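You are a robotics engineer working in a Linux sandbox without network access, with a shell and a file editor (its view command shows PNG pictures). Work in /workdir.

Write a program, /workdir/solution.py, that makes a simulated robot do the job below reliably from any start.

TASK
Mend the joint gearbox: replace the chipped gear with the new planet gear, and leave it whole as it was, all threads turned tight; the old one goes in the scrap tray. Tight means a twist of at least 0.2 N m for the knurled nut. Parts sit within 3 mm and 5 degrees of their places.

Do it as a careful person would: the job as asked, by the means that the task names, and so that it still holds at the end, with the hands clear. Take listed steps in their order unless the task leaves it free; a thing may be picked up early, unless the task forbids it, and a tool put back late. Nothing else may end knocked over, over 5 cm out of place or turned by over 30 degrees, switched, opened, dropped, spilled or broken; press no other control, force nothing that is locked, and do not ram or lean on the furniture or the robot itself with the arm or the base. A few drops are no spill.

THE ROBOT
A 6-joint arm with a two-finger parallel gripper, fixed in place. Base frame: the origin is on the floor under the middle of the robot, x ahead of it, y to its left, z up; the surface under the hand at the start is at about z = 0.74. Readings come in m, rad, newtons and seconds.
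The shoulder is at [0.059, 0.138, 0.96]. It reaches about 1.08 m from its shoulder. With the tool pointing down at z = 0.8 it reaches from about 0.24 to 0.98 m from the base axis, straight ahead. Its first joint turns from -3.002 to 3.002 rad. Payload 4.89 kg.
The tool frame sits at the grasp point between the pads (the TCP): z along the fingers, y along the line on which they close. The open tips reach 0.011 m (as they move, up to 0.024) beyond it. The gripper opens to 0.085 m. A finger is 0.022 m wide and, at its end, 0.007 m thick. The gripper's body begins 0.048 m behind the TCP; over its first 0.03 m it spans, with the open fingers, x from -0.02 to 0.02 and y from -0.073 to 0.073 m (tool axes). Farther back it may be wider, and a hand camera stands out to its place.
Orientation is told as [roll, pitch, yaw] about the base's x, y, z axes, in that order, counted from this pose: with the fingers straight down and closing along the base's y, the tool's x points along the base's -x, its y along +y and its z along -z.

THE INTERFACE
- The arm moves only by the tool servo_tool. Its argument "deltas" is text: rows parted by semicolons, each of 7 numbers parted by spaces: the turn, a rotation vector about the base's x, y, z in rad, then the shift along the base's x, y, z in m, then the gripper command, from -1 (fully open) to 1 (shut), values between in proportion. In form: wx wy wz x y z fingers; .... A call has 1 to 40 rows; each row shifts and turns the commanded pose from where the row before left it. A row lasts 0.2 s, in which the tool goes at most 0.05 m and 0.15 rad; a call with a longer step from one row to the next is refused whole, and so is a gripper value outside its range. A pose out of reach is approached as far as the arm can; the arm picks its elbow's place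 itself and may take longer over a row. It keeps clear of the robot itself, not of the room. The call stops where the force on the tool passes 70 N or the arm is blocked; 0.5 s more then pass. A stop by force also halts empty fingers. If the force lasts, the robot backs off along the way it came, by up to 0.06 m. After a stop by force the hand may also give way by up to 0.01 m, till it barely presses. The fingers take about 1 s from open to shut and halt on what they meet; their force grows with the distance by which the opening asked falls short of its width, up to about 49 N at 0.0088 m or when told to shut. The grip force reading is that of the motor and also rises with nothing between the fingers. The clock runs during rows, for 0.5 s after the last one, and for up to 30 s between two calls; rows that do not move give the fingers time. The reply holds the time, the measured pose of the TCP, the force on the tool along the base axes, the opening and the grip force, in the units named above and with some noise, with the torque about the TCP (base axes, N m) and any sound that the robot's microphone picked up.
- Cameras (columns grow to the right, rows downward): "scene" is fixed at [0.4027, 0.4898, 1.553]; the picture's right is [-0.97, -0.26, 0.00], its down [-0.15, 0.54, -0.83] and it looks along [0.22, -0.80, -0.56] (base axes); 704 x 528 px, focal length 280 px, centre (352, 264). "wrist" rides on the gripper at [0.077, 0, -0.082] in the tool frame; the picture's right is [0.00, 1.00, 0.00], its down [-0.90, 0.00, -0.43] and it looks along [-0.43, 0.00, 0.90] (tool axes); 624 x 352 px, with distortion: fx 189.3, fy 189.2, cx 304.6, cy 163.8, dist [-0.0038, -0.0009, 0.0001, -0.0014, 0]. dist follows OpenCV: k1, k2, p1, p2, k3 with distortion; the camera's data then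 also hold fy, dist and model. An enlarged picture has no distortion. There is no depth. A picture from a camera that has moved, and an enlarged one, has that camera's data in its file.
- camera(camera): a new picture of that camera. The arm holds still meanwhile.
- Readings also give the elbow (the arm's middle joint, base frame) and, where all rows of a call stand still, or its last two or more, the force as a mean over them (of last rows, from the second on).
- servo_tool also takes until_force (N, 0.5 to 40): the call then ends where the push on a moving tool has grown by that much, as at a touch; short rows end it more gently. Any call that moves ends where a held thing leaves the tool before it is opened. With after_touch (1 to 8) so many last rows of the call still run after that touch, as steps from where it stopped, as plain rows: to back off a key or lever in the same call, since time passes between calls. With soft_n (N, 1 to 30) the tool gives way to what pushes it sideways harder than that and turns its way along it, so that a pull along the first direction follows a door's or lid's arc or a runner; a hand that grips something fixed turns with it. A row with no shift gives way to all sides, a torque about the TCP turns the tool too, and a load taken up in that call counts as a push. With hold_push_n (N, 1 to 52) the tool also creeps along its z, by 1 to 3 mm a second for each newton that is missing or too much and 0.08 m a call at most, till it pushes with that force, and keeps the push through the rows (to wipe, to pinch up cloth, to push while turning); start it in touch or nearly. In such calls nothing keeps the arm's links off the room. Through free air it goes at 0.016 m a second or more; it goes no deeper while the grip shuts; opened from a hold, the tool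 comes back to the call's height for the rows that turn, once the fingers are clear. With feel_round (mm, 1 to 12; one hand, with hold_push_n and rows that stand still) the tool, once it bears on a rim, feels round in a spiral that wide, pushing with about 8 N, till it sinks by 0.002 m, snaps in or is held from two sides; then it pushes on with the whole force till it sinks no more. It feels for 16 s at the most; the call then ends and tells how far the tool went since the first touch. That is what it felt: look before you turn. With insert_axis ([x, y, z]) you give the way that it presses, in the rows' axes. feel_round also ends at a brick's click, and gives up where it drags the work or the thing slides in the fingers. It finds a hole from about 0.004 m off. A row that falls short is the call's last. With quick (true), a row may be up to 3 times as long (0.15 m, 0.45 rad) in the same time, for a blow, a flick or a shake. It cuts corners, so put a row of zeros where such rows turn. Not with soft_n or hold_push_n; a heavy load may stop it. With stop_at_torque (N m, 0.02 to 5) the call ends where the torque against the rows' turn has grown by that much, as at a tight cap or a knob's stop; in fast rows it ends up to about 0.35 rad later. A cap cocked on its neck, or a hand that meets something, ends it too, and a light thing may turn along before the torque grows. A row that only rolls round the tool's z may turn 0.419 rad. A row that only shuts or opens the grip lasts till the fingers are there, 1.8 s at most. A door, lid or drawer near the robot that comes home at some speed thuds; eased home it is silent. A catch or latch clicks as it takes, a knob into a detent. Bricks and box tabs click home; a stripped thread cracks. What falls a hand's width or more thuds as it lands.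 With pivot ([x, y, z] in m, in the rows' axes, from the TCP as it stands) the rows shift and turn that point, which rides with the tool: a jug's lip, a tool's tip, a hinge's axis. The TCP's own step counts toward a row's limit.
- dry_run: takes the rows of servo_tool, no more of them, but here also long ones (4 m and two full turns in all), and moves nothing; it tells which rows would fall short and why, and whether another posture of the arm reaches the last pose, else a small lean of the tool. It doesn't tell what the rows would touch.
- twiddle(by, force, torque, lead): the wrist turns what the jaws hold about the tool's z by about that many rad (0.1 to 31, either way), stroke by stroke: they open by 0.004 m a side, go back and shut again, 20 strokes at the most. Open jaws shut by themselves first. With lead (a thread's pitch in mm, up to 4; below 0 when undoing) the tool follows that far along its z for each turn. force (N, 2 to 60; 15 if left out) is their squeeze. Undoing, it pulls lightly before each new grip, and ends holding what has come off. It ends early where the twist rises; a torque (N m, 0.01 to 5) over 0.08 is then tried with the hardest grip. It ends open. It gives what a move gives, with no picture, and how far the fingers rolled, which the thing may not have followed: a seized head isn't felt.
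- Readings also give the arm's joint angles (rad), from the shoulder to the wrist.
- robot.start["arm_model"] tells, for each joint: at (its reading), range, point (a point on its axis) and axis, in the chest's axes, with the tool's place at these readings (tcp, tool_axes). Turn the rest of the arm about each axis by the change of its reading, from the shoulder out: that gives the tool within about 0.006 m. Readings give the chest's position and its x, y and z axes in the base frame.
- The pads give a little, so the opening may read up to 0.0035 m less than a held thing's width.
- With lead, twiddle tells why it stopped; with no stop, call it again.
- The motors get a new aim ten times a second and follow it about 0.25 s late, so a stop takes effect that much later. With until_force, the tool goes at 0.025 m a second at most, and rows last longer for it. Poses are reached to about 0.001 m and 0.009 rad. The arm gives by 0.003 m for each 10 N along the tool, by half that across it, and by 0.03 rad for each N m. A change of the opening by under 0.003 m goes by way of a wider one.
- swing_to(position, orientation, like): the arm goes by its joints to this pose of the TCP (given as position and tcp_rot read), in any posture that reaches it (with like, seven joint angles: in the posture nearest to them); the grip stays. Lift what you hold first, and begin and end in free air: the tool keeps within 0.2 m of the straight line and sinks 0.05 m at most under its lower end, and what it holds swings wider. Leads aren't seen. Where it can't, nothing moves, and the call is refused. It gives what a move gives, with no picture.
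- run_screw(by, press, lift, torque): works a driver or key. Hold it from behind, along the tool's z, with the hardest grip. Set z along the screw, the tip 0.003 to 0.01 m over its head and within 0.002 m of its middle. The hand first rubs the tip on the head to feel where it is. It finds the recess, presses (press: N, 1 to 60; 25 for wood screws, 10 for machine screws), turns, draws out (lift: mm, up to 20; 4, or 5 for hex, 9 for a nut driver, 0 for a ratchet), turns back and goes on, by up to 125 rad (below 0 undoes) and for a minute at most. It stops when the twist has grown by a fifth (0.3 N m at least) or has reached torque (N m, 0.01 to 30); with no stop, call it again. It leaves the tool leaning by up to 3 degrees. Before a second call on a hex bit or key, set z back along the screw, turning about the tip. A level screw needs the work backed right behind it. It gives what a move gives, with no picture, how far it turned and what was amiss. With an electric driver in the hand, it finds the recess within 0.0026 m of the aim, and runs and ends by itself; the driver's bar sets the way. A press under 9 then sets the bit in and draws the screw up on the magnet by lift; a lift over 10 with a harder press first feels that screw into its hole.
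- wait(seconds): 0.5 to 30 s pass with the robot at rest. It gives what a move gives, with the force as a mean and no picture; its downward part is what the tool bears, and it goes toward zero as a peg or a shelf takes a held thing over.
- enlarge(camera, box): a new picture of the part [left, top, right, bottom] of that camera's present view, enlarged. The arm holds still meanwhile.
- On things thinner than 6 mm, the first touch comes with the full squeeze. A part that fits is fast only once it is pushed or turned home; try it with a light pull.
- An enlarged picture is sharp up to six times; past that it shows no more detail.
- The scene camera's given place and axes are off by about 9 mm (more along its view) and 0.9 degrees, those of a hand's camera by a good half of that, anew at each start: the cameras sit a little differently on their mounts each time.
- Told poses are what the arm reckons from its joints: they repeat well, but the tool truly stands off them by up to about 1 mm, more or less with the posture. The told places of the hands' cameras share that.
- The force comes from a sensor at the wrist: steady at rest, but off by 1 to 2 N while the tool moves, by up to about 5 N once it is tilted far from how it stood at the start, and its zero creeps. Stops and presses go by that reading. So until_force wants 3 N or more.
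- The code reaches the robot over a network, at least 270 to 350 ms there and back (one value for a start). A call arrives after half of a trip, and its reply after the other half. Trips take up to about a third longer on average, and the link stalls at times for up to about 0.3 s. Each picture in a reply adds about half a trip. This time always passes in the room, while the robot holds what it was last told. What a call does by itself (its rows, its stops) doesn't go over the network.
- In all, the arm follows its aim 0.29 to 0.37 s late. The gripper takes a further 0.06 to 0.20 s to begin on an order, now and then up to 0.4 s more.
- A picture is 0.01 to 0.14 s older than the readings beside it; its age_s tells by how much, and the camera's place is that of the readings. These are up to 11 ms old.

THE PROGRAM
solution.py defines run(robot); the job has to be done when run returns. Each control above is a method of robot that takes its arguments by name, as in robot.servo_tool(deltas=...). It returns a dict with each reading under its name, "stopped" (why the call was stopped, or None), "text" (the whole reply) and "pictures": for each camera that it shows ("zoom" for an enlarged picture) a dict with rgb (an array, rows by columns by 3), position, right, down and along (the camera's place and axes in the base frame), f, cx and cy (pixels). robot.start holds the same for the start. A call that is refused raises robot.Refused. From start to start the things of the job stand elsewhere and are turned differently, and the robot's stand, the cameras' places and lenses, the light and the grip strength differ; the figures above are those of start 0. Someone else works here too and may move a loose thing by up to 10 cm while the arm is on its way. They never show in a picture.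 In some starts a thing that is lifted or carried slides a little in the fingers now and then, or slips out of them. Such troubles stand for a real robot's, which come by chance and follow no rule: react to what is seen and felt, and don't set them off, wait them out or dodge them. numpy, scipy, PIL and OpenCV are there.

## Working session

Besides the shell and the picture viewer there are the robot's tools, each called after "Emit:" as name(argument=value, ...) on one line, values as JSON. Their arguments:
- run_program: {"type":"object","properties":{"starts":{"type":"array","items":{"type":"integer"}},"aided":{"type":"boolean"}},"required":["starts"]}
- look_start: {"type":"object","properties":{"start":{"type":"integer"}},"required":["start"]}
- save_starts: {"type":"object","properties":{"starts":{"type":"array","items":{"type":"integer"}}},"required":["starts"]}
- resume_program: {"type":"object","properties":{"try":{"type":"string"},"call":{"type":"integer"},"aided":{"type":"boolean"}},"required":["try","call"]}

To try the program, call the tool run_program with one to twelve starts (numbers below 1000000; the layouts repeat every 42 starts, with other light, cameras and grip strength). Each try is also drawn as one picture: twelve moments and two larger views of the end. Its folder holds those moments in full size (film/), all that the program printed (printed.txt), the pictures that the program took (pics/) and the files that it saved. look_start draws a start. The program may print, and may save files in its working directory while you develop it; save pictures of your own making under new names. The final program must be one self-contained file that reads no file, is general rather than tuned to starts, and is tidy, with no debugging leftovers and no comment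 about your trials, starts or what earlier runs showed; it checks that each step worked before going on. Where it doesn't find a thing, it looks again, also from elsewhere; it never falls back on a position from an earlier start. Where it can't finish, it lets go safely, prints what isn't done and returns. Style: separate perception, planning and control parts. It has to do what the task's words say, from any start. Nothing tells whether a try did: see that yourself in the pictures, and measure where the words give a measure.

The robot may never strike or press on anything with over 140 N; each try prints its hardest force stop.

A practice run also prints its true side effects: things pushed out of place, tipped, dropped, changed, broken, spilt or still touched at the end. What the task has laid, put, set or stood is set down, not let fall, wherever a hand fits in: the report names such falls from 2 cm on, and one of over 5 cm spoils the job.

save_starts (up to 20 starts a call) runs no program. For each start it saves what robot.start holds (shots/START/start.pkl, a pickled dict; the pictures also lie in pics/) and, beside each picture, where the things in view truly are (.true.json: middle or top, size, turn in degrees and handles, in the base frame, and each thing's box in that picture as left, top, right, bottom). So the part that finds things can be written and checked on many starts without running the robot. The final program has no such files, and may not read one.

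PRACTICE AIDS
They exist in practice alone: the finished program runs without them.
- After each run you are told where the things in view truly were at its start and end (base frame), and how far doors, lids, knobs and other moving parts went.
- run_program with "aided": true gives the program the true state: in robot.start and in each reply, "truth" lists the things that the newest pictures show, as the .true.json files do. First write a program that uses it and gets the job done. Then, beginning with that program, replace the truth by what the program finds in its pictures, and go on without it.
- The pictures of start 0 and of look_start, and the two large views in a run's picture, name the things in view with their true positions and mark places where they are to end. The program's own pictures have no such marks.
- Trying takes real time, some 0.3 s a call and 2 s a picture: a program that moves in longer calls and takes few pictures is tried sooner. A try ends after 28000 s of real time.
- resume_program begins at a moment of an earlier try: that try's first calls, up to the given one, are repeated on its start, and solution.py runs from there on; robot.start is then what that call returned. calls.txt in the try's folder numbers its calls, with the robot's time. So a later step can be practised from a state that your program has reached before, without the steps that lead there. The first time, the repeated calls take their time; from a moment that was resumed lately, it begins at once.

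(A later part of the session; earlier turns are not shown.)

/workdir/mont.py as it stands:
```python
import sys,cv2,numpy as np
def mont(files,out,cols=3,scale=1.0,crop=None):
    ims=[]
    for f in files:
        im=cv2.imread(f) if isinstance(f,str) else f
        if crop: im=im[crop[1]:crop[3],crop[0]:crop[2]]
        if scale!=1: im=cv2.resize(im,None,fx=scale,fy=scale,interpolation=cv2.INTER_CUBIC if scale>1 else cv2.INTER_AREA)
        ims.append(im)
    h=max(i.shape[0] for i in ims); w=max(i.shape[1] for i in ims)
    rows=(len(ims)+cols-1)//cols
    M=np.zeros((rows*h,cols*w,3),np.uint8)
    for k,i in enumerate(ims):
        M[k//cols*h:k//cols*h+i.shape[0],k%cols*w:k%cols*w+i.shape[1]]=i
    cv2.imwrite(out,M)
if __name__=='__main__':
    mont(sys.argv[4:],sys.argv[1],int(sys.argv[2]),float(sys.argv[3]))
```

View /workdir/v/a.png

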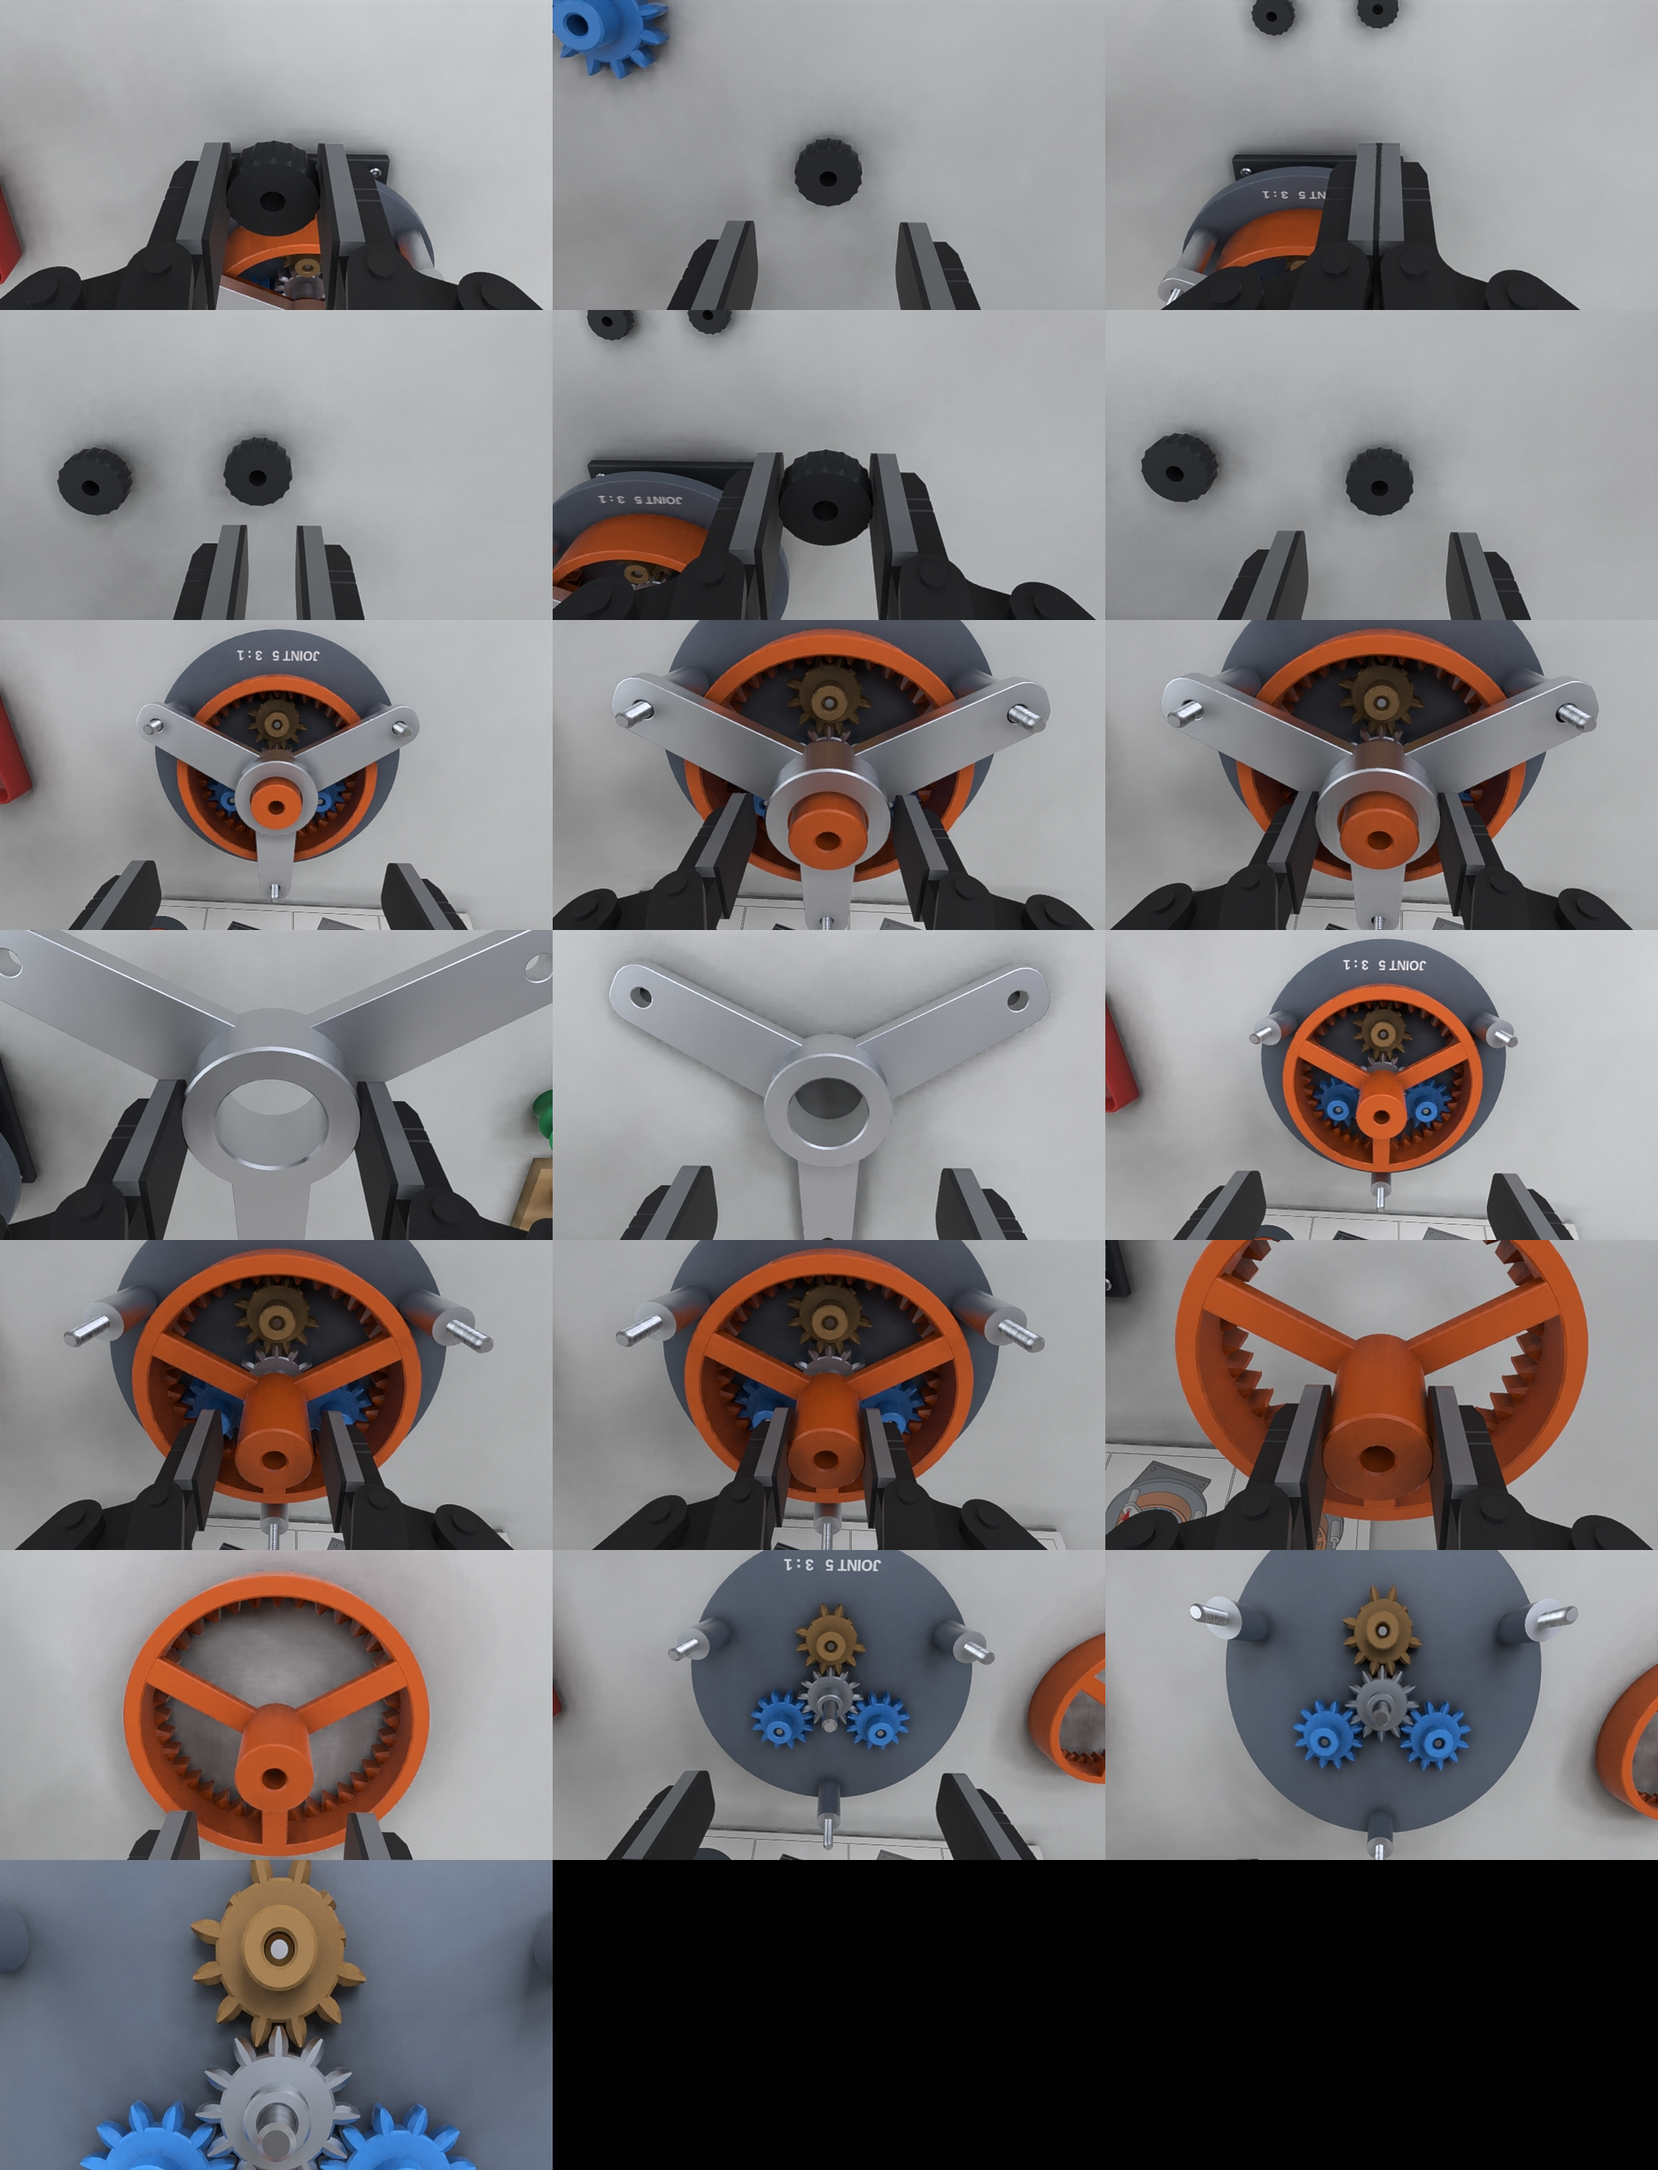

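```bash
cd /workdir; cat > lib0.py <<'E'
import numpy as np, cv2, pickle
from scipy.spatial.transform import Rotation as Rot
np.set_printoptions(precision=4,suppress=True,linewidth=200)
R0=np.diag([-1.,1.,-1.])
def rot_of(r): return Rot.from_euler('xyz',r['tcp_rot']).as_matrix()@R0
def down(yaw=0,pitch=0,roll=0): return Rot.from_euler('xyz',[roll,pitch,yaw]).as_matrix()@R0
STD=('time:','position:','tcp_rot:','contact_force:','torque:','opening:','grasp_force:','joint angles','elbow','chest','joints allow')
LOG=[]
class Arm:
    def __init__(s,robot,mount=None):
        s.robot=robot; s.r=robot.start; s.g=-1.0; s.sync()
        if s.r['opening']<0.08: s.g=1.0 if s.r['grasp_force']>5 else 1-2*s.r['opening']/0.085
        pic=robot.start.get('pictures',{}).get('wrist')
        if pic is None: pic=robot.camera(camera='wrist')['pictures']['wrist']
        s.mt=s.R.T@(pic['position']-s.p); s.mR=s.R.T@np.stack([pic['right'],pic['down'],pic['along']],1); s.K=pic
    def sync(s): s.cp=s.p; s.cR=s.R
    @property
    def p(s): return np.array(s.r['position'])
    @property
    def R(s): return rot_of(s.r)
    def rows(s,rows,**k):
        s.r=s.robot.servo_tool(deltas='; '.join(' '.join('%.6f'%v for v in r) for r in rows),**k)
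        for r in rows:
            s.cp=s.cp+r[3:6]; s.cR=Rot.from_rotvec(r[:3]).as_matrix()@s.cR
        if s.r['stopped'] or 'hold_push_n' in k or 'soft_n' in k: s.cp[2]=s.p[2]
        if s.r['stopped'] and 'stop_at_torque' in k: s.cR=Rot.from_rotvec([0,0,Rot.from_matrix(s.R@s.cR.T).as_rotvec()[2]]).as_matrix()@s.cR
        s.show()
        return s.r
    def show(s,full=False):
        r=s.r
        if full: print(r['text'])
        else: print('t',r['time'],'p',r['position'],'e',np.round((s.p-s.cp)*1000,1),'rot',r['tcp_rot'],'F',r['contact_force'],'T',r['torque'],'o',r['opening'],r['grasp_force'],'|'.join(l[:60] for l in r['text'].split('\n') if not l.startswith(STD)))
    def move(s,p,R=None,step=0.04,astep=0.14,g=None,hold=0,**k):
        if g is not None: s.g=g
        d=np.array(p)-s.cp
        w=np.zeros(3) if R is None else Rot.from_matrix(R@s.cR.T).as_rotvec()
        n=int(max(1,np.ceil(np.linalg.norm(d)/step),np.ceil(np.linalg.norm(w)/astep)))
        rows=[[*(w/n),*(d/n),s.g]]*n+[[0]*6+[s.g]]*hold
        while rows:
            s.rows(rows[:40],**k); rows=rows[40:]
            if s.r['stopped']: break
        return s.r
    def G(s,width): s.g=float(np.clip(1-2*width/0.085,-1,1)); return s.g
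    def grip(s,width):
        return s.rows([[0]*6+[s.G(width)]])
    def roll(s,a,step=0.41):
        n=int(np.ceil(abs(a)/step))
        return [[0,0,a/n,0,0,0,s.g]]*n
    def twiddle(s,**k):
        s.r=s.robot.twiddle(**k); print('TW',k); s.show(); s.sync(); return s.r
    def look(s,P,zoom,tag='',names=()):
        q=(s.R@s.mR).T@(np.array(P)-s.p-s.R@s.mt)
        u=s.K['cx']+s.K['f']*q[0]/q[2]; v=s.K['cy']+s.K['f']*q[1]/q[2]
        w,h=312/zoom,176/zoom
        u=np.clip(u,w,624-w); v=np.clip(v,h,352-h)
        r=s.robot.enlarge(camera='wrist',box=[int(u-w),int(v-h),int(u+w),int(v+h)])
        for t in r.get('truth',[]):
            if t['name'] in names: print('   ',t['name'],t.get('centre',t.get('top')),t['yaw'],t.get('tilt'),t.get('foot_top_z'))
        LOG.append(dict(tag=tag,pic=r['pictures']['zoom'],r={k:v for k,v in s.r.items() if k not in('pictures','truth')},truth=r.get('truth')))
        pickle.dump(LOG[-1],open('log%03d.pkl'%len(LOG),'wb'))
        return r
E
cat lib0.py > solution.py; cat >> solution.py <<'E'
def undo(a,robot,n):
    a.move([a.cp[0],a.cp[1],0.90])
    a.move([n[0],n[1],0.90],down(0,0),g=a.G(0.036))
    a.look(n,6,'nut_hover')
    a.move([n[0],n[1],0.8665],down(0,0))
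    j=a.r['joint angles'][6]
    a.rows(a.roll(-(2.85-j)))
    for i in range(10):
        rows=[[0]*6+[a.G(0.0 if i==0 else 0.022)]]
        if i==0:
            a.rows(rows+a.roll(0.1,0.02)); a.rows(a.roll(0.1,0.02));  a.rows(a.roll(0.3,0.05)); rows=[[0,0,0,0,0,0.001,a.g]]+a.roll(5.2)
        else: rows+=[[0,0,0,0,0,0.001,a.g]]+a.roll(5.7)
        a.rows(rows)
        z=a.cp[2]
        if i>=4:
            a.move(a.cp+[0,0,0.006],step=0.001,until_force=4)
            a.look(n,3,'nut_undo',['knurled nut'])
            if not a.r['stopped']: break
        rows=[[0]*6+[a.G(0.034)],[0,0,0,0,0,z-a.cp[2]-0.0001,a.g]]+a.roll(-5.7)
        a.rows(rows)
    a.grip(0)
    a.move(a.cp+[0,0,0.014],step=0.005)
    a.rows(a.roll(-a.r['tcp_rot'][2]%(2*np.pi)-2*np.pi))
def park(a,robot,xy,z,tag,zt=0.9,zoom=3):
    a.move([a.cp[0],a.cp[1],zt],step=0.01)
    a.move([xy[0],xy[1],zt],down(0))
    a.move([xy[0],xy[1],z+0.008],down(0))
    a.look(a.p+[0,0,-0.02],zoom,tag+'_held')
    a.move([xy[0],xy[1],z-0.01],step=0.002,until_force=3)
    a.grip(a.r['opening']+0.014)
    a.move([xy[0],xy[1],z+0.05],g=-1)
    a.look([xy[0],xy[1],z-0.02],zoom,tag+'_table')
    a.move([xy[0],xy[1],zt])
def run(robot):
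    a=Arm(robot)
    T=robot.start['truth']
    C=np.array([t for t in T if t['name']=='ring gear'][0]['centre'])
    N=[np.array(t['centre']) for t in T if t['name']=='knurled nut']
    N.sort(key=lambda n:n[1])
    H=np.array([C[0],C[1],0.864])
    for d,yaw,pitch in [((-.04,0,.1),0,0),((0,0,.03),0,0),((.07,0,.03),0,0),((0.03,.07,.04),0,0),((0.03,-.07,.04),0,0),((0,0,.03),0,-.4),((0,0,.03),0,.4),((0,0,.03),1.5,0),((0,0,.03),2.8,0),((0,0,.03),0,0),((0,0,.03),-1.5,0),((0,0,0.1),-1.5,0),((0,0,0.1),0,0)]:
        a.move(H+d,down(yaw,pitch))
        a.look(H,5,'cal')
    a.move(H+[0.05,0,0.08])
    a.look(C,2,'top')
    for i,n in enumerate(N):
        undo(a,robot,n)
        park(a,robot,[C[0]-0.16,C[1]+0.07*i-0.02],0.767,'nut',zoom=5)
    a.move([C[0],C[1],0.93],g=-1)
    a.look(C,2,'top')
    a.grip(0.06)
    a.move([C[0],C[1],0.8655])
    a.grip(0)
    a.look(C,1.6,'cover_seated')
    a.move([C[0],C[1],0.90],step=0.004)
    park(a,robot,[C[0]-0.15,C[1]+0.27],0.7735,'cover',0.91,1.6)
    a.move([C[0],C[1],0.93],g=-1)
    a.look(C,2,'top')
    a.move([C[0],C[1],0.866],g=a.G(0.045))
    a.grip(0)
    a.look(C,1.6,'ring_seated')
    a.move([C[0],C[1],0.90],step=0.004)
    park(a,robot,[C[0]+0.03,C[1]+0.24],0.808,'ring',0.93,1.6)
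    a.move([C[0]+0.04,C[1],0.88],g=-1)
    a.look(C+[0,0,-0.02],2.5,'open')
    a.look(C+[-0.036,0,-0.02],5,'open')
E
```

```text
(no output)
```

Emit:
run_program(starts=[18], aided=true)

```text
start 18: the program ran to its end; ended at 396 s after 179 calls; force stops 0; side effects: none; picture: runs/007_start18/film.png
truly, at the start (base frame, m): sun gear middle [0.64, 0.277, 0.809], turned -90.0 degrees; planet gear middle [0.404, 0.18, 0.751], turned 98.0 degrees; planet gear middle [0.658, 0.246, 0.809], turned -75.0 degrees; planet gear middle [0.658, 0.309, 0.809], turned -75.0 degrees; ring gear middle [0.64, 0.277, 0.831], turned -90.0 degrees; bearing cover middle [0.657, 0.277, 0.843], turned -90.0 degrees; knurled nut middle [0.719, 0.277, 0.848], turned -90.0 degrees; knurled nut middle [0.6, 0.346, 0.848], turned -90.0 degrees; knurled nut middle [0.6, 0.209, 0.848], turned -90.0 degrees; chipped gear middle [0.604, 0.276, 0.809], turned -75.0 degrees; scrap top [0.635, -0.028, 0.744], turned -90.0 degrees; scrap tray middle [0.635, -0.028, 0.755], turned -90.0 degrees
truly, at the end (base frame, m): sun gear middle [0.64, 0.277, 0.809], turned -90.0 degrees; planet gear middle [0.404, 0.18, 0.751], turned 98.0 degrees; planet gear middle [0.658, 0.246, 0.809], turned -75.0 degrees; planet gear middle [0.658, 0.309, 0.809], turned -75.0 degrees; ring gear middle [0.67, 0.517, 0.773], turned -90.0 degrees; bearing cover middle [0.507, 0.546, 0.751], turned -93.0 degrees; knurled nut middle [0.479, 0.326, 0.748], turned -140.0 degrees; knurled nut middle [0.479, 0.397, 0.748], turned -149.0 degrees; knurled nut middle [0.478, 0.257, 0.748], turned -136.0 degrees; chipped gear middle [0.604, 0.276, 0.809], turned -75.0 degrees; scrap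 top [0.635, -0.028, 0.744], turned -90.0 degrees; leaflet middle [0.931, 0.295, 0.873], turned -92.0 degrees; scrap tray middle [0.635, -0.028, 0.755], turned -90.0 degrees
 [-0.14, -0.01, 0.0] o 0.048 37.8 
t 360.6 p [0.4902, 0.5464, 0.7816] e [ 0.2 -0.6  0.1] rot [0.0, 0.0, 0.004] F [-0.3, 0.2, -2.5] T [-0.01, -0.04, 0.02] o 0.048 38.3 
t 362.9 p [0.4901, 0.5463, 0.778] e [ 0.1 -0.7  0. ] rot [-0.002, 0.002, 0.004] F [-0.5, 0.4, -1.3] T [-0.05, -0.08, 0.01] o 0.048 38.1 stopped in row 5: the force on the tool changed by as much a
t 364.3 p [0.4902, 0.5463, 0.7782] e [ 0.2 -0.7  0.2] rot [-0.002, 0.0, 0.004] F [-0.4, 0.6, 0.1] T [-0.07, -0.05, 0.01] o 0.0624 0.1 mean force: [-0.39, 0.5, -0.08]
t 365.8 p [0.49, 0.5462, 0.8238] e [ 0.  -0.8  0.3] rot [0.0, 0.0, 0.004] F [0.0, 0.9, -0.4] T [-0.12, -0.02, -0.01] o 0.0852 0.0 
t 368.0 p [0.49, 0.5462, 0.9099] e [ 0.  -0.8 -0.1] rot [0.0, 0.0, 0.004] F [-0.1, -0.5, 0.4] T [0.07, -0.02, 0.0] o 0.0852 0.0 
t 371.4 p [0.6403, 0.2767, 0.93] e [ 0.3 -0.3 -0. ] rot [-0.002, 0.002, 0.004] F [-0.1, -0.3, 0.8] T [0.05, -0.03, 0.01] o 0.0852 0.1 
t 373.4 p [0.6396, 0.2766, 0.8657] e [-0.4 -0.4 -0.3] rot [-0.002, 0.002, 0.004] F [-0.3, 0.2, -0.7] T [0.0, -0.06, 0.01] o 0.0452 0.0 
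t 375.1 p [0.6395, 0.2769, 0.866] e [-0.5 -0.1  0. ] rot [0.0, 0.0, 0.004] F [0.3, 2.2, -0.2] T [0.1, 0.0, 0.01] o 0.028 38.9 mean force: [-0.09, 1.34, 0.07]
t 378.6 p [0.6397, 0.2768, 0.8997] e [-0.3 -0.2 -0.3] rot [0.0, 0.0, 0.004] F [0.1, -0.1, -1.7] T [0.05, 0.01, -0.01] o 0.028 38.6 
t 380.4 p [0.6395, 0.2769, 0.9305] e [-0.5 -0.1  0.5] rot [0.0, 0.0, 0.004] F [-0.4, 0.7, -2.0] T [-0.09, -0.05, 0.0] o 0.028 38.5 
t 382.9 p [0.6696, 0.5168, 0.9293] e [-0.4 -0.2 -0.7] rot [0.0, 0.002, 0.004] F [-1.2, -0.3, -2.2] T [0.05, -0.16, 0.0] o 0.028 38.2 
t 384.5 p [0.6701, 0.5173, 0.8162] e [0.1 0.3 0.2] rot [0.0, 0.0, 0.004] F [-0.1, 0.6, -1.0] T [-0.09, -0.02, 0.02] o 0.028 38.6 
t 387.4 p [0.6704, 0.5173, 0.808] e [0.4 0.3 0. ] rot [0.0, 0.0, 0.004] F [-0.7, -0.1, -0.5] T [0.12, -0.14, 0.02] o 0.028 38.6 stopped in row 7: the force on the tool changed by as much a
t 388.9 p [0.6703, 0.5174, 0.8081] e [0.3 0.4 0.1] rot [0.0, 0.0, 0.004] F [-0.1, 0.1, 0.8] T [-0.01, -0.02, 0.01] o 0.0424 0.0 mean force: [-0.04, -0.06, 0.78]
t 390.3 p [0.6697, 0.5166, 0.858] e [-0.3 -0.4 -0. ] rot [0.0, -0.001, 0.003] F [0.1, 0.2, -0.5] T [-0.01, 0.02, -0.01] o 0.0852 0.2 
t 392.2 p [0.6694, 0.5164, 0.9302] e [-0.6 -0.6  0.2] rot [0.0, -0.001, 0.003] F [0.4, 0.0, -0.2] T [0.01, 0.03, -0.01] o 0.0852 0.1 
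t 394.6 p [0.6793, 0.2762, 0.8803] e [-0.7 -0.8  0.3] rot [0.004, 0.0, 0.004] F [-0.1, 0.5, -0.5] T [-0.05, -0.01, 0.0] o 0.0852 0.1
```

```bash
cd /workdir; D=$(ls -d runs/* | tail -1); ls $D | head -8; grep -E "^t |nut" $D/printed.txt | cut -c1-200 | sed -n 14,75p; grep -n -E "thud|left the" $D/printed.txt | cut -c1-220
```

```text
calls.txt
film
film.png
log001.pkl
log002.pkl
log003.pkl
log004.pkl
log005.pkl
t 42.1 p [0.6898, 0.2769, 0.9448] e [-0.2 -0.1  0.8] rot [-0.002, 0.0, 0.003] F [-0.9, -0.2, -0.6] T [0.01, -0.13, 0.0] o 0.0852 0.1 
t 44.1 p [0.6897, 0.277, 0.9003] e [-0.3  0.   0.3] rot [-0.002, 0.0, 0.002] F [-0.7, 0.4, 0.4] T [-0.03, -0.11, -0.01] o 0.0852 0.0 
t 45.8 p [0.5988, 0.2092, 0.9009] e [-1.2  0.2  0.9] rot [0.0, -0.002, 0.002] F [-1.0, 0.3, -0.1] T [-0.02, -0.14, -0.01] o 0.0364 0.1 
t 47.7 p [0.5993, 0.2093, 0.8671] e [-0.7  0.3  0.6] rot [-0.002, 0.0, 0.002] F [1.3, -0.4, -0.2] T [0.06, 0.15, 0.01] o 0.0364 0.0 
t 50.1 p [0.5991, 0.2092, 0.8672] e [-0.9  0.2  0.7] rot [0.0, 0.0, -2.718] F [-0.7, 0.0, 0.5] T [-0.02, -0.1, 0.02] o 0.0364 0.0 
t 52.7 p [0.5995, 0.2085, 0.8676] e [-0.5 -0.5  1.1] rot [0.003, 0.002, -2.618] F [0.1, -0.1, -0.8] T [0.06, -0.01, -0.05] o 0.0256 39.1 
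t 54.7 p [0.5995, 0.2084, 0.8676] e [-0.5 -0.6  1.1] rot [0.004, 0.002, -2.519] F [-1.0, -0.8, -0.1] T [0.12, -0.2, -0.02] o 0.0256 39.1 
t 56.9 p [0.5997, 0.2082, 0.8676] e [-0.3 -0.8  1.1] rot [0.004, 0.002, -2.218] F [0.3, 0.0, -0.4] T [-0.07, -0.01, -0.01] o 0.0256 39.0 
t 60.7 p [0.5996, 0.2092, 0.8685] e [-0.4  0.2  1. ] rot [0.002, -0.001, 2.99] F [-0.7, 1.7, -0.1] T [0.15, -0.03, -0.02] o 0.0256 39.0 
t 65.1 p [0.5994, 0.2092, 0.8685] e [-0.6  0.2  1.1] rot [0.002, 0.0, -2.714] F [-0.4, -0.1, 0.1] T [0.01, -0.06, 0.0] o 0.0344 0.1 
t 69.7 p [0.5995, 0.2092, 0.8688] e [-0.5  0.2  0.4] rot [-0.004, -0.002, 2.985] F [-0.7, 2.6, -0.2] T [-0.02, -0.06, -0.01] o 0.026 14.5 
t 74.2 p [0.5996, 0.209, 0.8689] e [-0.4  0.   0.6] rot [0.0, -0.005, -2.714] F [-0.3, 0.0, -0.1] T [0.03, -0.07, -0.02] o 0.034 0.1 
t 78.8 p [0.5996, 0.2092, 0.87] e [-0.4  0.2  0.7] rot [-0.003, -0.002, 2.988] F [0.2, 0.7, -0.7] T [-0.05, 0.0, -0.05] o 0.026 14.8 
t 83.4 p [0.5996, 0.2092, 0.8699] e [-0.4  0.2  0.7] rot [-0.002, 0.0, -2.719] F [-0.2, 0.0, -1.2] T [0.0, -0.04, -0.01] o 0.034 0.0 
t 87.9 p [0.5998, 0.2092, 0.8711] e [-0.2  0.2  0.9] rot [-0.002, 0.004, 2.983] F [3.6, 0.0, -0.7] T [0.03, 0.0, -0.02] o 0.026 14.7 
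t 92.3 p [0.5993, 0.2092, 0.8706] e [-0.7  0.2  0.5] rot [-0.005, -0.002, -2.714] F [0.1, 0.1, -0.8] T [-0.01, 0.0, 0.01] o 0.034 0.0 
t 96.8 p [0.5992, 0.2091, 0.8716] e [-0.8  0.1  0.5] rot [-0.005, 0.0, 2.988] F [-0.6, 2.9, -0.4] T [-0.02, -0.09, -0.02] o 0.0256 14.7 
t 98.6 p [0.5992, 0.2091, 0.8716] e [-0.8  0.1  0. ] rot [-0.005, 0.0, 2.986] F [-0.8, 0.7, -1.0] T [-0.04, -0.09, 0.02] o 0.0256 14.2 stopped in row 4: the force on the tool changed by as much a
    knurled nut [0.719, 0.278, 0.848] -90.0 0 [0.84, 0.856]
    knurled nut [0.601, 0.346, 0.848] -90.0 0 [0.84, 0.856]
    knurled nut [0.6, 0.209, 0.852] 102.0 0 [0.844, 0.86]
t 103.8 p [0.5993, 0.2088, 0.871] e [-0.7 -0.2 -0. ] rot [-0.004, 0.002, -2.721] F [-0.5, -0.2, -0.4] T [0.03, -0.09, -0.01] o 0.0336 0.0 
t 108.4 p [0.5992, 0.2093, 0.8718] e [-0.8  0.3 -0.2] rot [-0.004, -0.002, 2.988] F [-1.1, 0.0, 0.2] T [0.08, -0.14, -0.03] o 0.0252 14.4 
t 110.2 p [0.5992, 0.2093, 0.8718] e [-0.8  0.3  0. ] rot [-0.004, -0.002, 2.986] F [-1.1, -0.4, 0.2] T [0.05, -0.1, 0.0] o 0.0252 14.6 stopped in row 5: the force on the tool changed by as much a
    knurled nut [0.719, 0.278, 0.848] -90.0 0 [0.84, 0.856]
    knurled nut [0.601, 0.346, 0.848] -90.0 0 [0.84, 0.856]
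    knurled nut [0.601, 0.209, 0.853] 68.0 0 [0.845, 0.861]
t 115.1 p [0.5993, 0.2092, 0.8719] e [-0.7  0.2 -0. ] rot [0.0, -0.004, -2.716] F [-0.6, -0.1, -0.6] T [0.04, -0.1, 0.0] o 0.0344 0.1 
t 119.5 p [0.5994, 0.2089, 0.8736] e [-0.6 -0.1  0.7] rot [-0.004, -0.004, 2.986] F [0.4, -0.4, -0.4] T [0.06, 0.02, 0.0] o 0.0252 13.4 
t 121.9 p [0.5995, 0.2089, 0.879] e [-0.5 -0.1  0.1] rot [-0.004, -0.002, 2.986] F [-0.4, -0.2, -0.9] T [0.03, -0.06, -0.02] o 0.0252 13.6 
    knurled nut [0.719, 0.278, 0.848] -90.0 0 [0.84, 0.856]
    knurled nut [0.601, 0.346, 0.848] -90.0 0 [0.84, 0.856]
    knurled nut [0.601, 0.209, 0.86] 35.0 0 [0.852, 0.868]
t 123.9 p [0.5994, 0.2089, 0.8789] e [-0.6 -0.1 -0. ] rot [-0.004, -0.002, 2.986] F [-0.4, -0.2, -1.0] T [0.04, -0.07, -0.03] o 0.0252 36.5 mean force: [-0.32, -0.16, -1.03]
t 125.5 p [0.5992, 0.2089, 0.8937] e [-0.8 -0.1  0.8] rot [-0.004, -0.002, 2.986] F [-0.2, 0.6, -0.4] T [-0.07, -0.05, -0.01] o 0.0252 37.1 
t 128.1 p [0.5992, 0.2088, 0.8937] e [-0.8 -0.2  0.8] rot [-0.002, 0.0, 0.003] F [-0.7, 0.2, 0.2] T [0.01, -0.12, 0.0] o 0.0252 37.1 
t 129.3 p [0.5992, 0.2089, 0.9009] e [-0.8 -0.1  0.9] rot [-0.002, 0.0, 0.003] F [-0.5, -1.0, -0.1] T [0.16, -0.09, -0.01] o 0.0252 36.9 
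t 131.2 p [0.4793, 0.2567, 0.9007] e [-0.7 -0.3  0.7] rot [-0.002, 0.0, 0.003] F [0.2, 0.3, -1.3] T [-0.04, 0.01, 0.0] o 0.0252 36.5 
t 133.0 p [0.479, 0.2566, 0.776] e [-1.  -0.4  1. ] rot [-0.002, -0.001, 0.003] F [-0.5, 0.2, 0.2] T [-0.02, -0.08, 0.02] o 0.0252 37.1 
t 136.0 p [0.4791, 0.2565, 0.7669] e [-0.9 -0.5  0. ] rot [-0.002, 0.0, 0.003] F [-0.1, 0.2, -0.2] T [-0.02, 0.0, 0.0] o 0.0252 36.4 stopped in row 7: the force on the tool changed by as much a
t 137.6 p [0.4792, 0.2566, 0.7669] e [-0.8 -0.4  0. ] rot [-0.002, 0.0, 0.003] F [0.0, 0.7, -0.5] T [-0.09, 0.0, -0.01] o 0.0392 0.1 mean force: [0.1, 0.53, -0.5]
t 139.6 p [0.4794, 0.2564, 0.8174] e [-0.6 -0.6  0.4] rot [-0.002, -0.001, 0.003] F [-0.5, -0.3, 0.6] T [0.07, -0.1, -0.01] o 0.0852 0.1 
t 141.7 p [0.4792, 0.2564, 0.9003] e [-0.8 -0.6  0.3] rot [-0.002, -0.001, 0.003] F [-0.3, 0.0, -0.2] T [0.0, -0.04, -0.02] o 0.0852 0.1 
t 142.9 p [0.4792, 0.2564, 0.8999] e [-0.8 -0.6 -0.1] rot [-0.002, -0.001, 0.003] F [-0.4, -0.4, 0.3] T [0.06, -0.06, -0.01] o 0.0852 0.1 mean force: [-0.64, -0.44, 0.33]
t 145.1 p [0.7187, 0.2762, 0.9002] e [-0.3 -0.8  0.2] rot [-0.003, 0.0, 0.003] F [0.0, 0.3, 0.0] T [-0.04, -0.01, -0.01] o 0.0368 0.0 
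t 146.9 p [0.718, 0.2765, 0.8666] e [-1.  -0.5  0.1] rot [-0.002, -0.001, 0.003] F [-0.8, -0.5, -0.1] T [0.08, -0.13, 0.01] o 0.0364 0.0 
t 149.2 p [0.7181, 0.2764, 0.8664] e [-0.9 -0.6 -0.1] rot [-0.002, 0.0, -2.648] F [-0.2, 0.1, -0.4] T [-0.01, -0.03, 0.0] o 0.0368 0.1 
t 152.0 p [0.7179, 0.2767, 0.8666] e [-1.1 -0.3  0.1] rot [-0.003, 0.001, -2.546] F [-1.6, 0.5, 0.3] T [-0.09, -0.18, -0.03] o 0.026 38.7 
t 154.0 p [0.718, 0.2766, 0.8667] e [-1.  -0.4  0.2] rot [-0.004, -0.002, -2.447] F [-0.6, -0.2, -0.2] T [0.11, -0.09, -0.04] o 0.026 38.9 
t 156.3 p [0.7183, 0.2764, 0.8667] e [-0.7 -0.6  0.2] rot [-0.004, -0.002, -2.145] F [0.0, -0.3, 0.5] T [0.03, -0.04, -0.01] o 0.026 38.5 
t 160.2 p [0.7174, 0.2775, 0.8676] e [-1.6  0.5  0.1] rot [-0.003, -0.002, 3.06] F [0.1, 2.4, 0.1] T [-0.03, 0.12, -0.04] o 0.026 38.9 
t 164.8 p [0.7182, 0.2762, 0.8676] e [-0.8 -0.8  0.2] rot [-0.002, 0.005, -2.646] F [-1.3, 0.1, -0.2] T [0.0, -0.18, 0.0] o 0.0344 0.1 
t 169.4 p [0.7182, 0.2776, 0.8685] e [-0.8  0.6  0.1] rot [-0.002, -0.002, 3.061] F [-0.4, 3.6, 0.1] T [-0.07, -0.01, -0.06] o 0.026 16.8 
t 173.8 p [0.7185, 0.2764, 0.8683] e [-0.5 -0.6 -0. ] rot [-0.002, -0.004, -2.646] F [-0.4, 0.1, -0.6] T [-0.01, -0.06, -0.02] o 0.034 0.0 
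t 178.4 p [0.718, 0.2775, 0.8692] e [-1.   0.5 -0.1] rot [-0.003, 0.0, 3.056] F [-0.8, 2.7, -0.9] T [0.07, -0.07, -0.04] o 0.0256 14.2 
t 182.7 p [0.7185, 0.2762, 0.8694] e [-0.5 -0.8  0.2] rot [-0.004, -0.002, -2.648] F [-0.2, 0.5, -0.8] T [-0.06, -0.03, -0.02] o 0.034 0.0 
t 187.4 p [0.7182, 0.2776, 0.8704] e [-0.8  0.6  0.2] rot [-0.002, -0.001, 3.06] F [-0.7, 2.9, -0.3] T [-0.04, 0.02, -0.03] o 0.0256 14.5 
t 192.3 p [0.7186, 0.2762, 0.8701] e [-0.4 -0.8 -0. ] rot [0.0, -0.004, -2.642] F [-0.4, 0.5, -0.7] T [-0.05, -0.07, 0.0] o 0.0336 0.1 
t 196.9 p [0.718, 0.2777, 0.8709] e [-1.   0.7 -0.2] rot [-0.004, -0.002, 3.061] F [-0.8, 1.7, -0.4] T [0.14, -0.05, -0.03] o 0.0252 11.4 
t 198.7 p [0.718, 0.2777, 0.8709] e [-1.   0.7  0. ] rot [-0.004, 0.0, 3.06] F [-1.0, 0.1, -0.7] T [0.13, -0.06, 0.03] o 0.0252 11.5 stopped in row 5: the force on the tool changed by as much a
    knurled nut [0.719, 0.278, 0.852] 102.0 0 [0.844, 0.86]
    knurled nut [0.6, 0.346, 0.848] -90.0 0 [0.84, 0.856]
```

```bash
cd /workdir; cat > logs.py <<'E'
import glob,pickle,cv2,numpy as np
from mont import mont
def load(run):
    d=glob.glob(f'runs/{run:03d}_*')[0] if isinstance(run,int) else run
    return [pickle.load(open(f,'rb')) for f in sorted(glob.glob(d+'/log*.pkl'))]
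def bgr(l): return np.ascontiguousarray(l['pic']['rgb'][:,:,::-1])
E
python3 - <<'E'
from logs import *
L=load(7)
print([(i,l['tag']) for i,l in enumerate(L)])
mont([bgr(l) for l in L if l['tag']=='cal'],'v/a.png',5,0.55)
mont([bgr(l) for l in L if l['tag'] in('nut_hover','nut_held','nut_table')][:6],'v/b.png',3,1)
E
```

```text
[(0, 'cal'), (1, 'cal'), (2, 'cal'), (3, 'cal'), (4, 'cal'), (5, 'cal'), (6, 'cal'), (7, 'cal'), (8, 'cal'), (9, 'cal'), (10, 'cal'), (11, 'cal'), (12, 'cal'), (13, 'top'), (14, 'nut_hover'), (15, 'nut_undo'), (16, 'nut_undo'), (17, 'nut_undo'), (18, 'nut_held'), (19, 'nut_table'), (20, 'nut_hover'), (21, 'nut_undo'), (22, 'nut_undo'), (23, 'nut_undo'), (24, 'nut_held'), (25, 'nut_table'), (26, 'nut_hover'), (27, 'nut_undo'), (28, 'nut_undo'), (29, 'nut_undo'), (30, 'nut_held'), (31, 'nut_table'), (32, 'top'), (33, 'cover_seated'), (34, 'cover_held'), (35, 'cover_table'), (36, 'top'), (37, 'ring_seated'), (38, 'ring_held'), (39, 'ring_table'), (40, 'open'), (41, 'open')]
```

View /workdir/v/a.png

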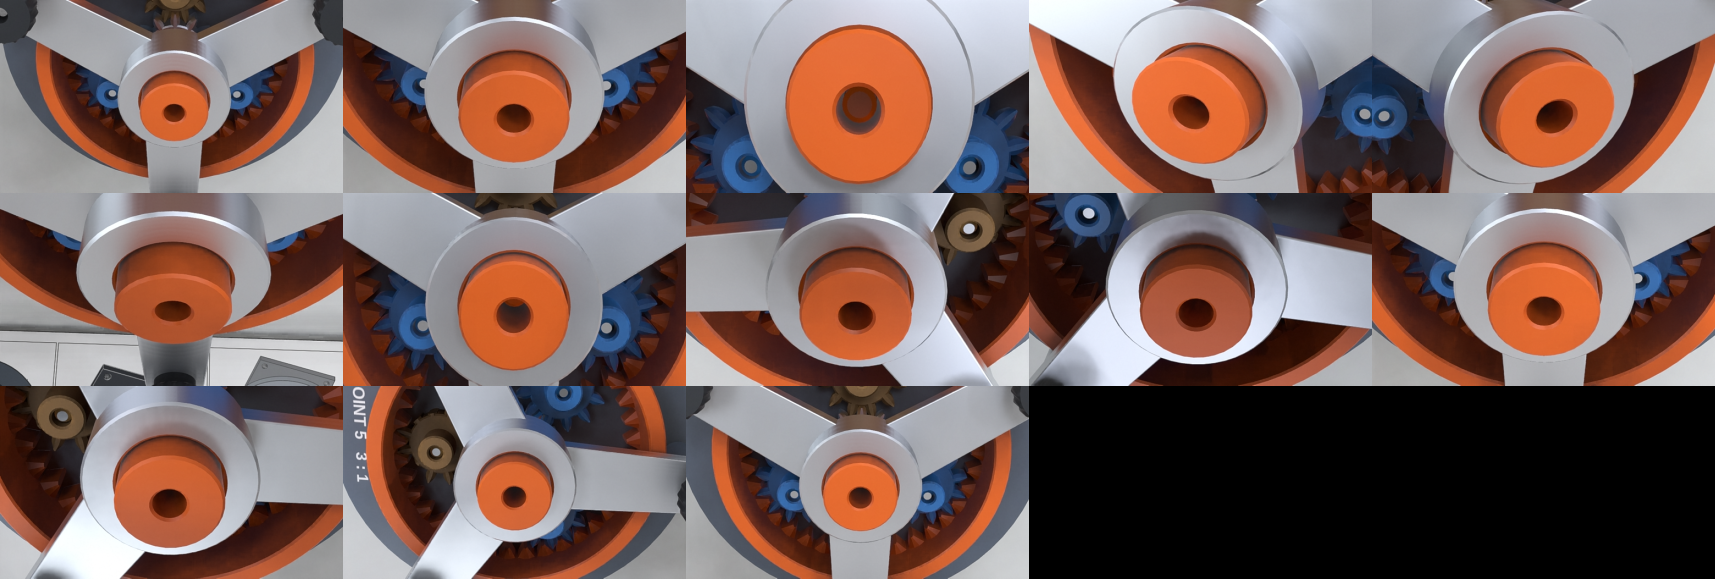

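View /workdir/v/b.png

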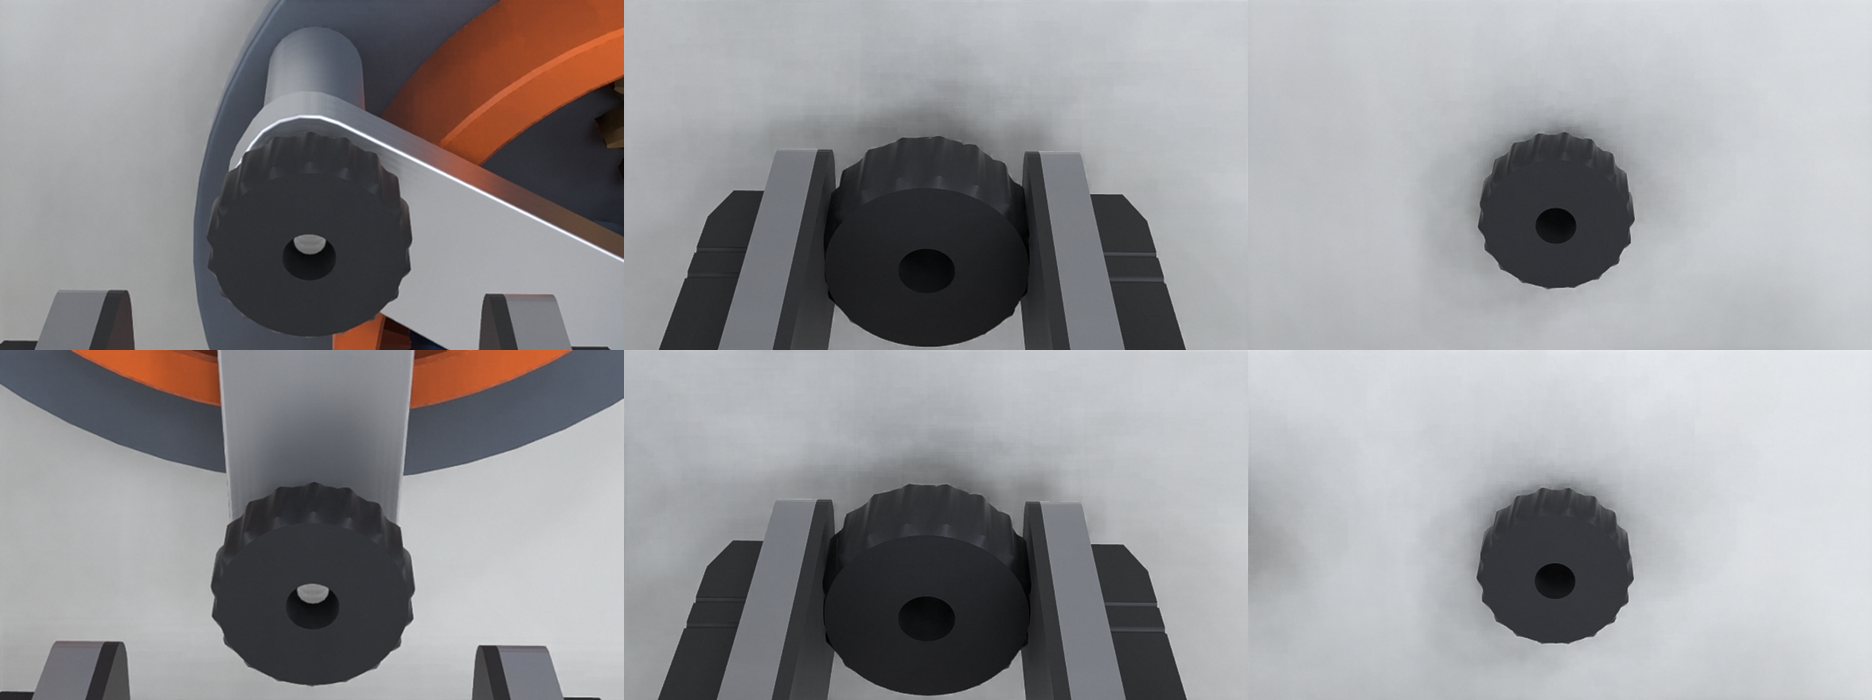

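```bash
cd /workdir; tail -4 runs/007_start18/calls.txt; cat lib0.py > solution.py; cat >> solution.py <<'E'
def fine(a,p,R=None,tol=0.00035):
    a.move(p,R)
    for i in range(3):
        e=np.array(p)-a.p; e[2]=0
        if np.linalg.norm(e)<tol: break
        a.move(a.cp+e)
def lower(a,z,f=6,step=0.002):
    a.move([a.cp[0],a.cp[1],z],step=step,until_force=f)
def run(robot):
    a=Arm(robot)
    C=np.array([0.64,0.2773,0.831]); P=np.array([0.6038,0.2765,0.81])
    a.move([P[0],P[1],0.88],down(0),g=a.G(0.03))
    a.look(P,5,'old_hover')
    fine(a,[P[0],P[1],0.8335])
    a.grip(0); a.look(P,5,'old_seated',['chipped gear'])
    a.move(a.cp+[0,0,0.03],step=0.003)
    a.move([P[0],P[1],0.89])
    a.look(a.p+[0,0,-0.02],5,'old_held')
    a.move([0.635,-0.028,0.89]); a.look([0.635,-0.028,0.75],2,'tray')
    a.move([0.635,-0.028,0.79]); lower(a,0.77)
    a.grip(0.03); a.move([0.635,-0.028,0.89]); a.look([0.635,-0.028,0.75],2,'tray',['chipped gear'])
    a.move([C[0]+0.04,C[1],0.89],g=-1); a.look(P,5,'pin'); a.look(C+[0,0,-0.02],2.5,'pin')
    G=np.array([0.404,0.18,0.751])
    a.move([G[0],G[1],0.89]); a.move([G[0],G[1],0.82]); a.look(G,6,'new_table')
    a.move([G[0],G[1],0.82],down(np.radians(-7)),g=a.G(0.03)); fine(a,[G[0],G[1],0.7755])
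    a.grip(0); a.look(G,5,'new_gripped')
    a.move([G[0],G[1],0.89]); a.move([P[0],P[1],0.89],down(0)); fine(a,[P[0],P[1],0.862])
    a.look(a.p+[0,0,-0.02],5,'new_held',['planet gear'])
    lower(a,0.83); a.look(P,4,'new_seated',['planet gear','sun gear'])
    a.grip(0.03); a.move([P[0],P[1],0.89]); a.look(C+[0,0,-0.02],2.5,'open',['planet gear','sun gear'])
    Q=np.array([0.6703,0.5173])
    a.move([P[0],P[1],0.93]); a.move([*Q,0.93],g=a.G(0.045)); fine(a,[*Q,0.808]); a.grip(0)
    a.move([*Q,0.93]); a.move([C[0],C[1],0.93]); fine(a,[C[0],C[1],0.905]); a.look(C,1.6,'ring_held',['ring gear'])
    lower(a,0.862); a.look(C,1.6,'ring_seated',['ring gear','planet gear','sun gear'])
    a.grip(0.045); a.move([C[0],C[1],0.92])
    Q=np.array([0.49,0.5462])
    a.move([*Q,0.92],down(np.radians(-3)),g=a.G(0.062)); fine(a,[*Q,0.7745]); a.grip(0)
    a.move([*Q,0.92]); a.move([C[0],C[1],0.92],down(0)); fine(a,[C[0],C[1],0.903]); a.look(C+[0,0,0.04],1.6,'cover_held',['bearing cover'])
    lower(a,0.862); a.look(C,1.6,'cover_seated',['bearing cover'])
    a.grip(0.062); a.move([C[0],C[1],0.9])
    Q=np.array([0.478,0.257]); n=np.array([0.6003,0.2088,0.848])
    a.move([*Q,0.9],g=a.G(0.04)); fine(a,[*Q,0.7665]); a.grip(0)
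    a.move([*Q,0.9]); a.move([n[0],n[1],0.9]); fine(a,[n[0],n[1],0.884]); a.look(a.p+[0,0,-0.02],5,'nut_held',['knurled nut'])
    a.rows(a.roll(2.95))
    lower(a,0.866); a.look(n,4,'nut_on',['knurled nut'])
    a.move(a.cp+[0,0,-0.001])
    for i in range(9):
        a.rows([[0]*6+[a.G(0.021)]]+a.roll(-5.7),stop_at_torque=0.15)
        a.look(n,4,'nut_do',['knurled nut'])
        if a.r['stopped']: break
        a.rows([[0]*6+[a.G(0.034)]]+a.roll(5.7)+[[0]*6+[a.G(0.021)],[0,0,0,0,0,-0.0009,a.g]])
    a.grip(0.034)
    a.rows(a.roll(2.0-a.r['tcp_rot'][2]))
    a.grip(0)
    a.rows(a.roll(-0.6,0.02),stop_at_torque=0.25)
    a.rows(a.roll(-0.6,0.02),stop_at_torque=0.35)
    a.look(n,4,'nut_do',['knurled nut'])
    a.grip(0.034)
E
```

```text
176 392.2 s servo_tool
177 394.6 s servo_tool
178 395.0 s enlarge
179 395.6 s enlarge
```

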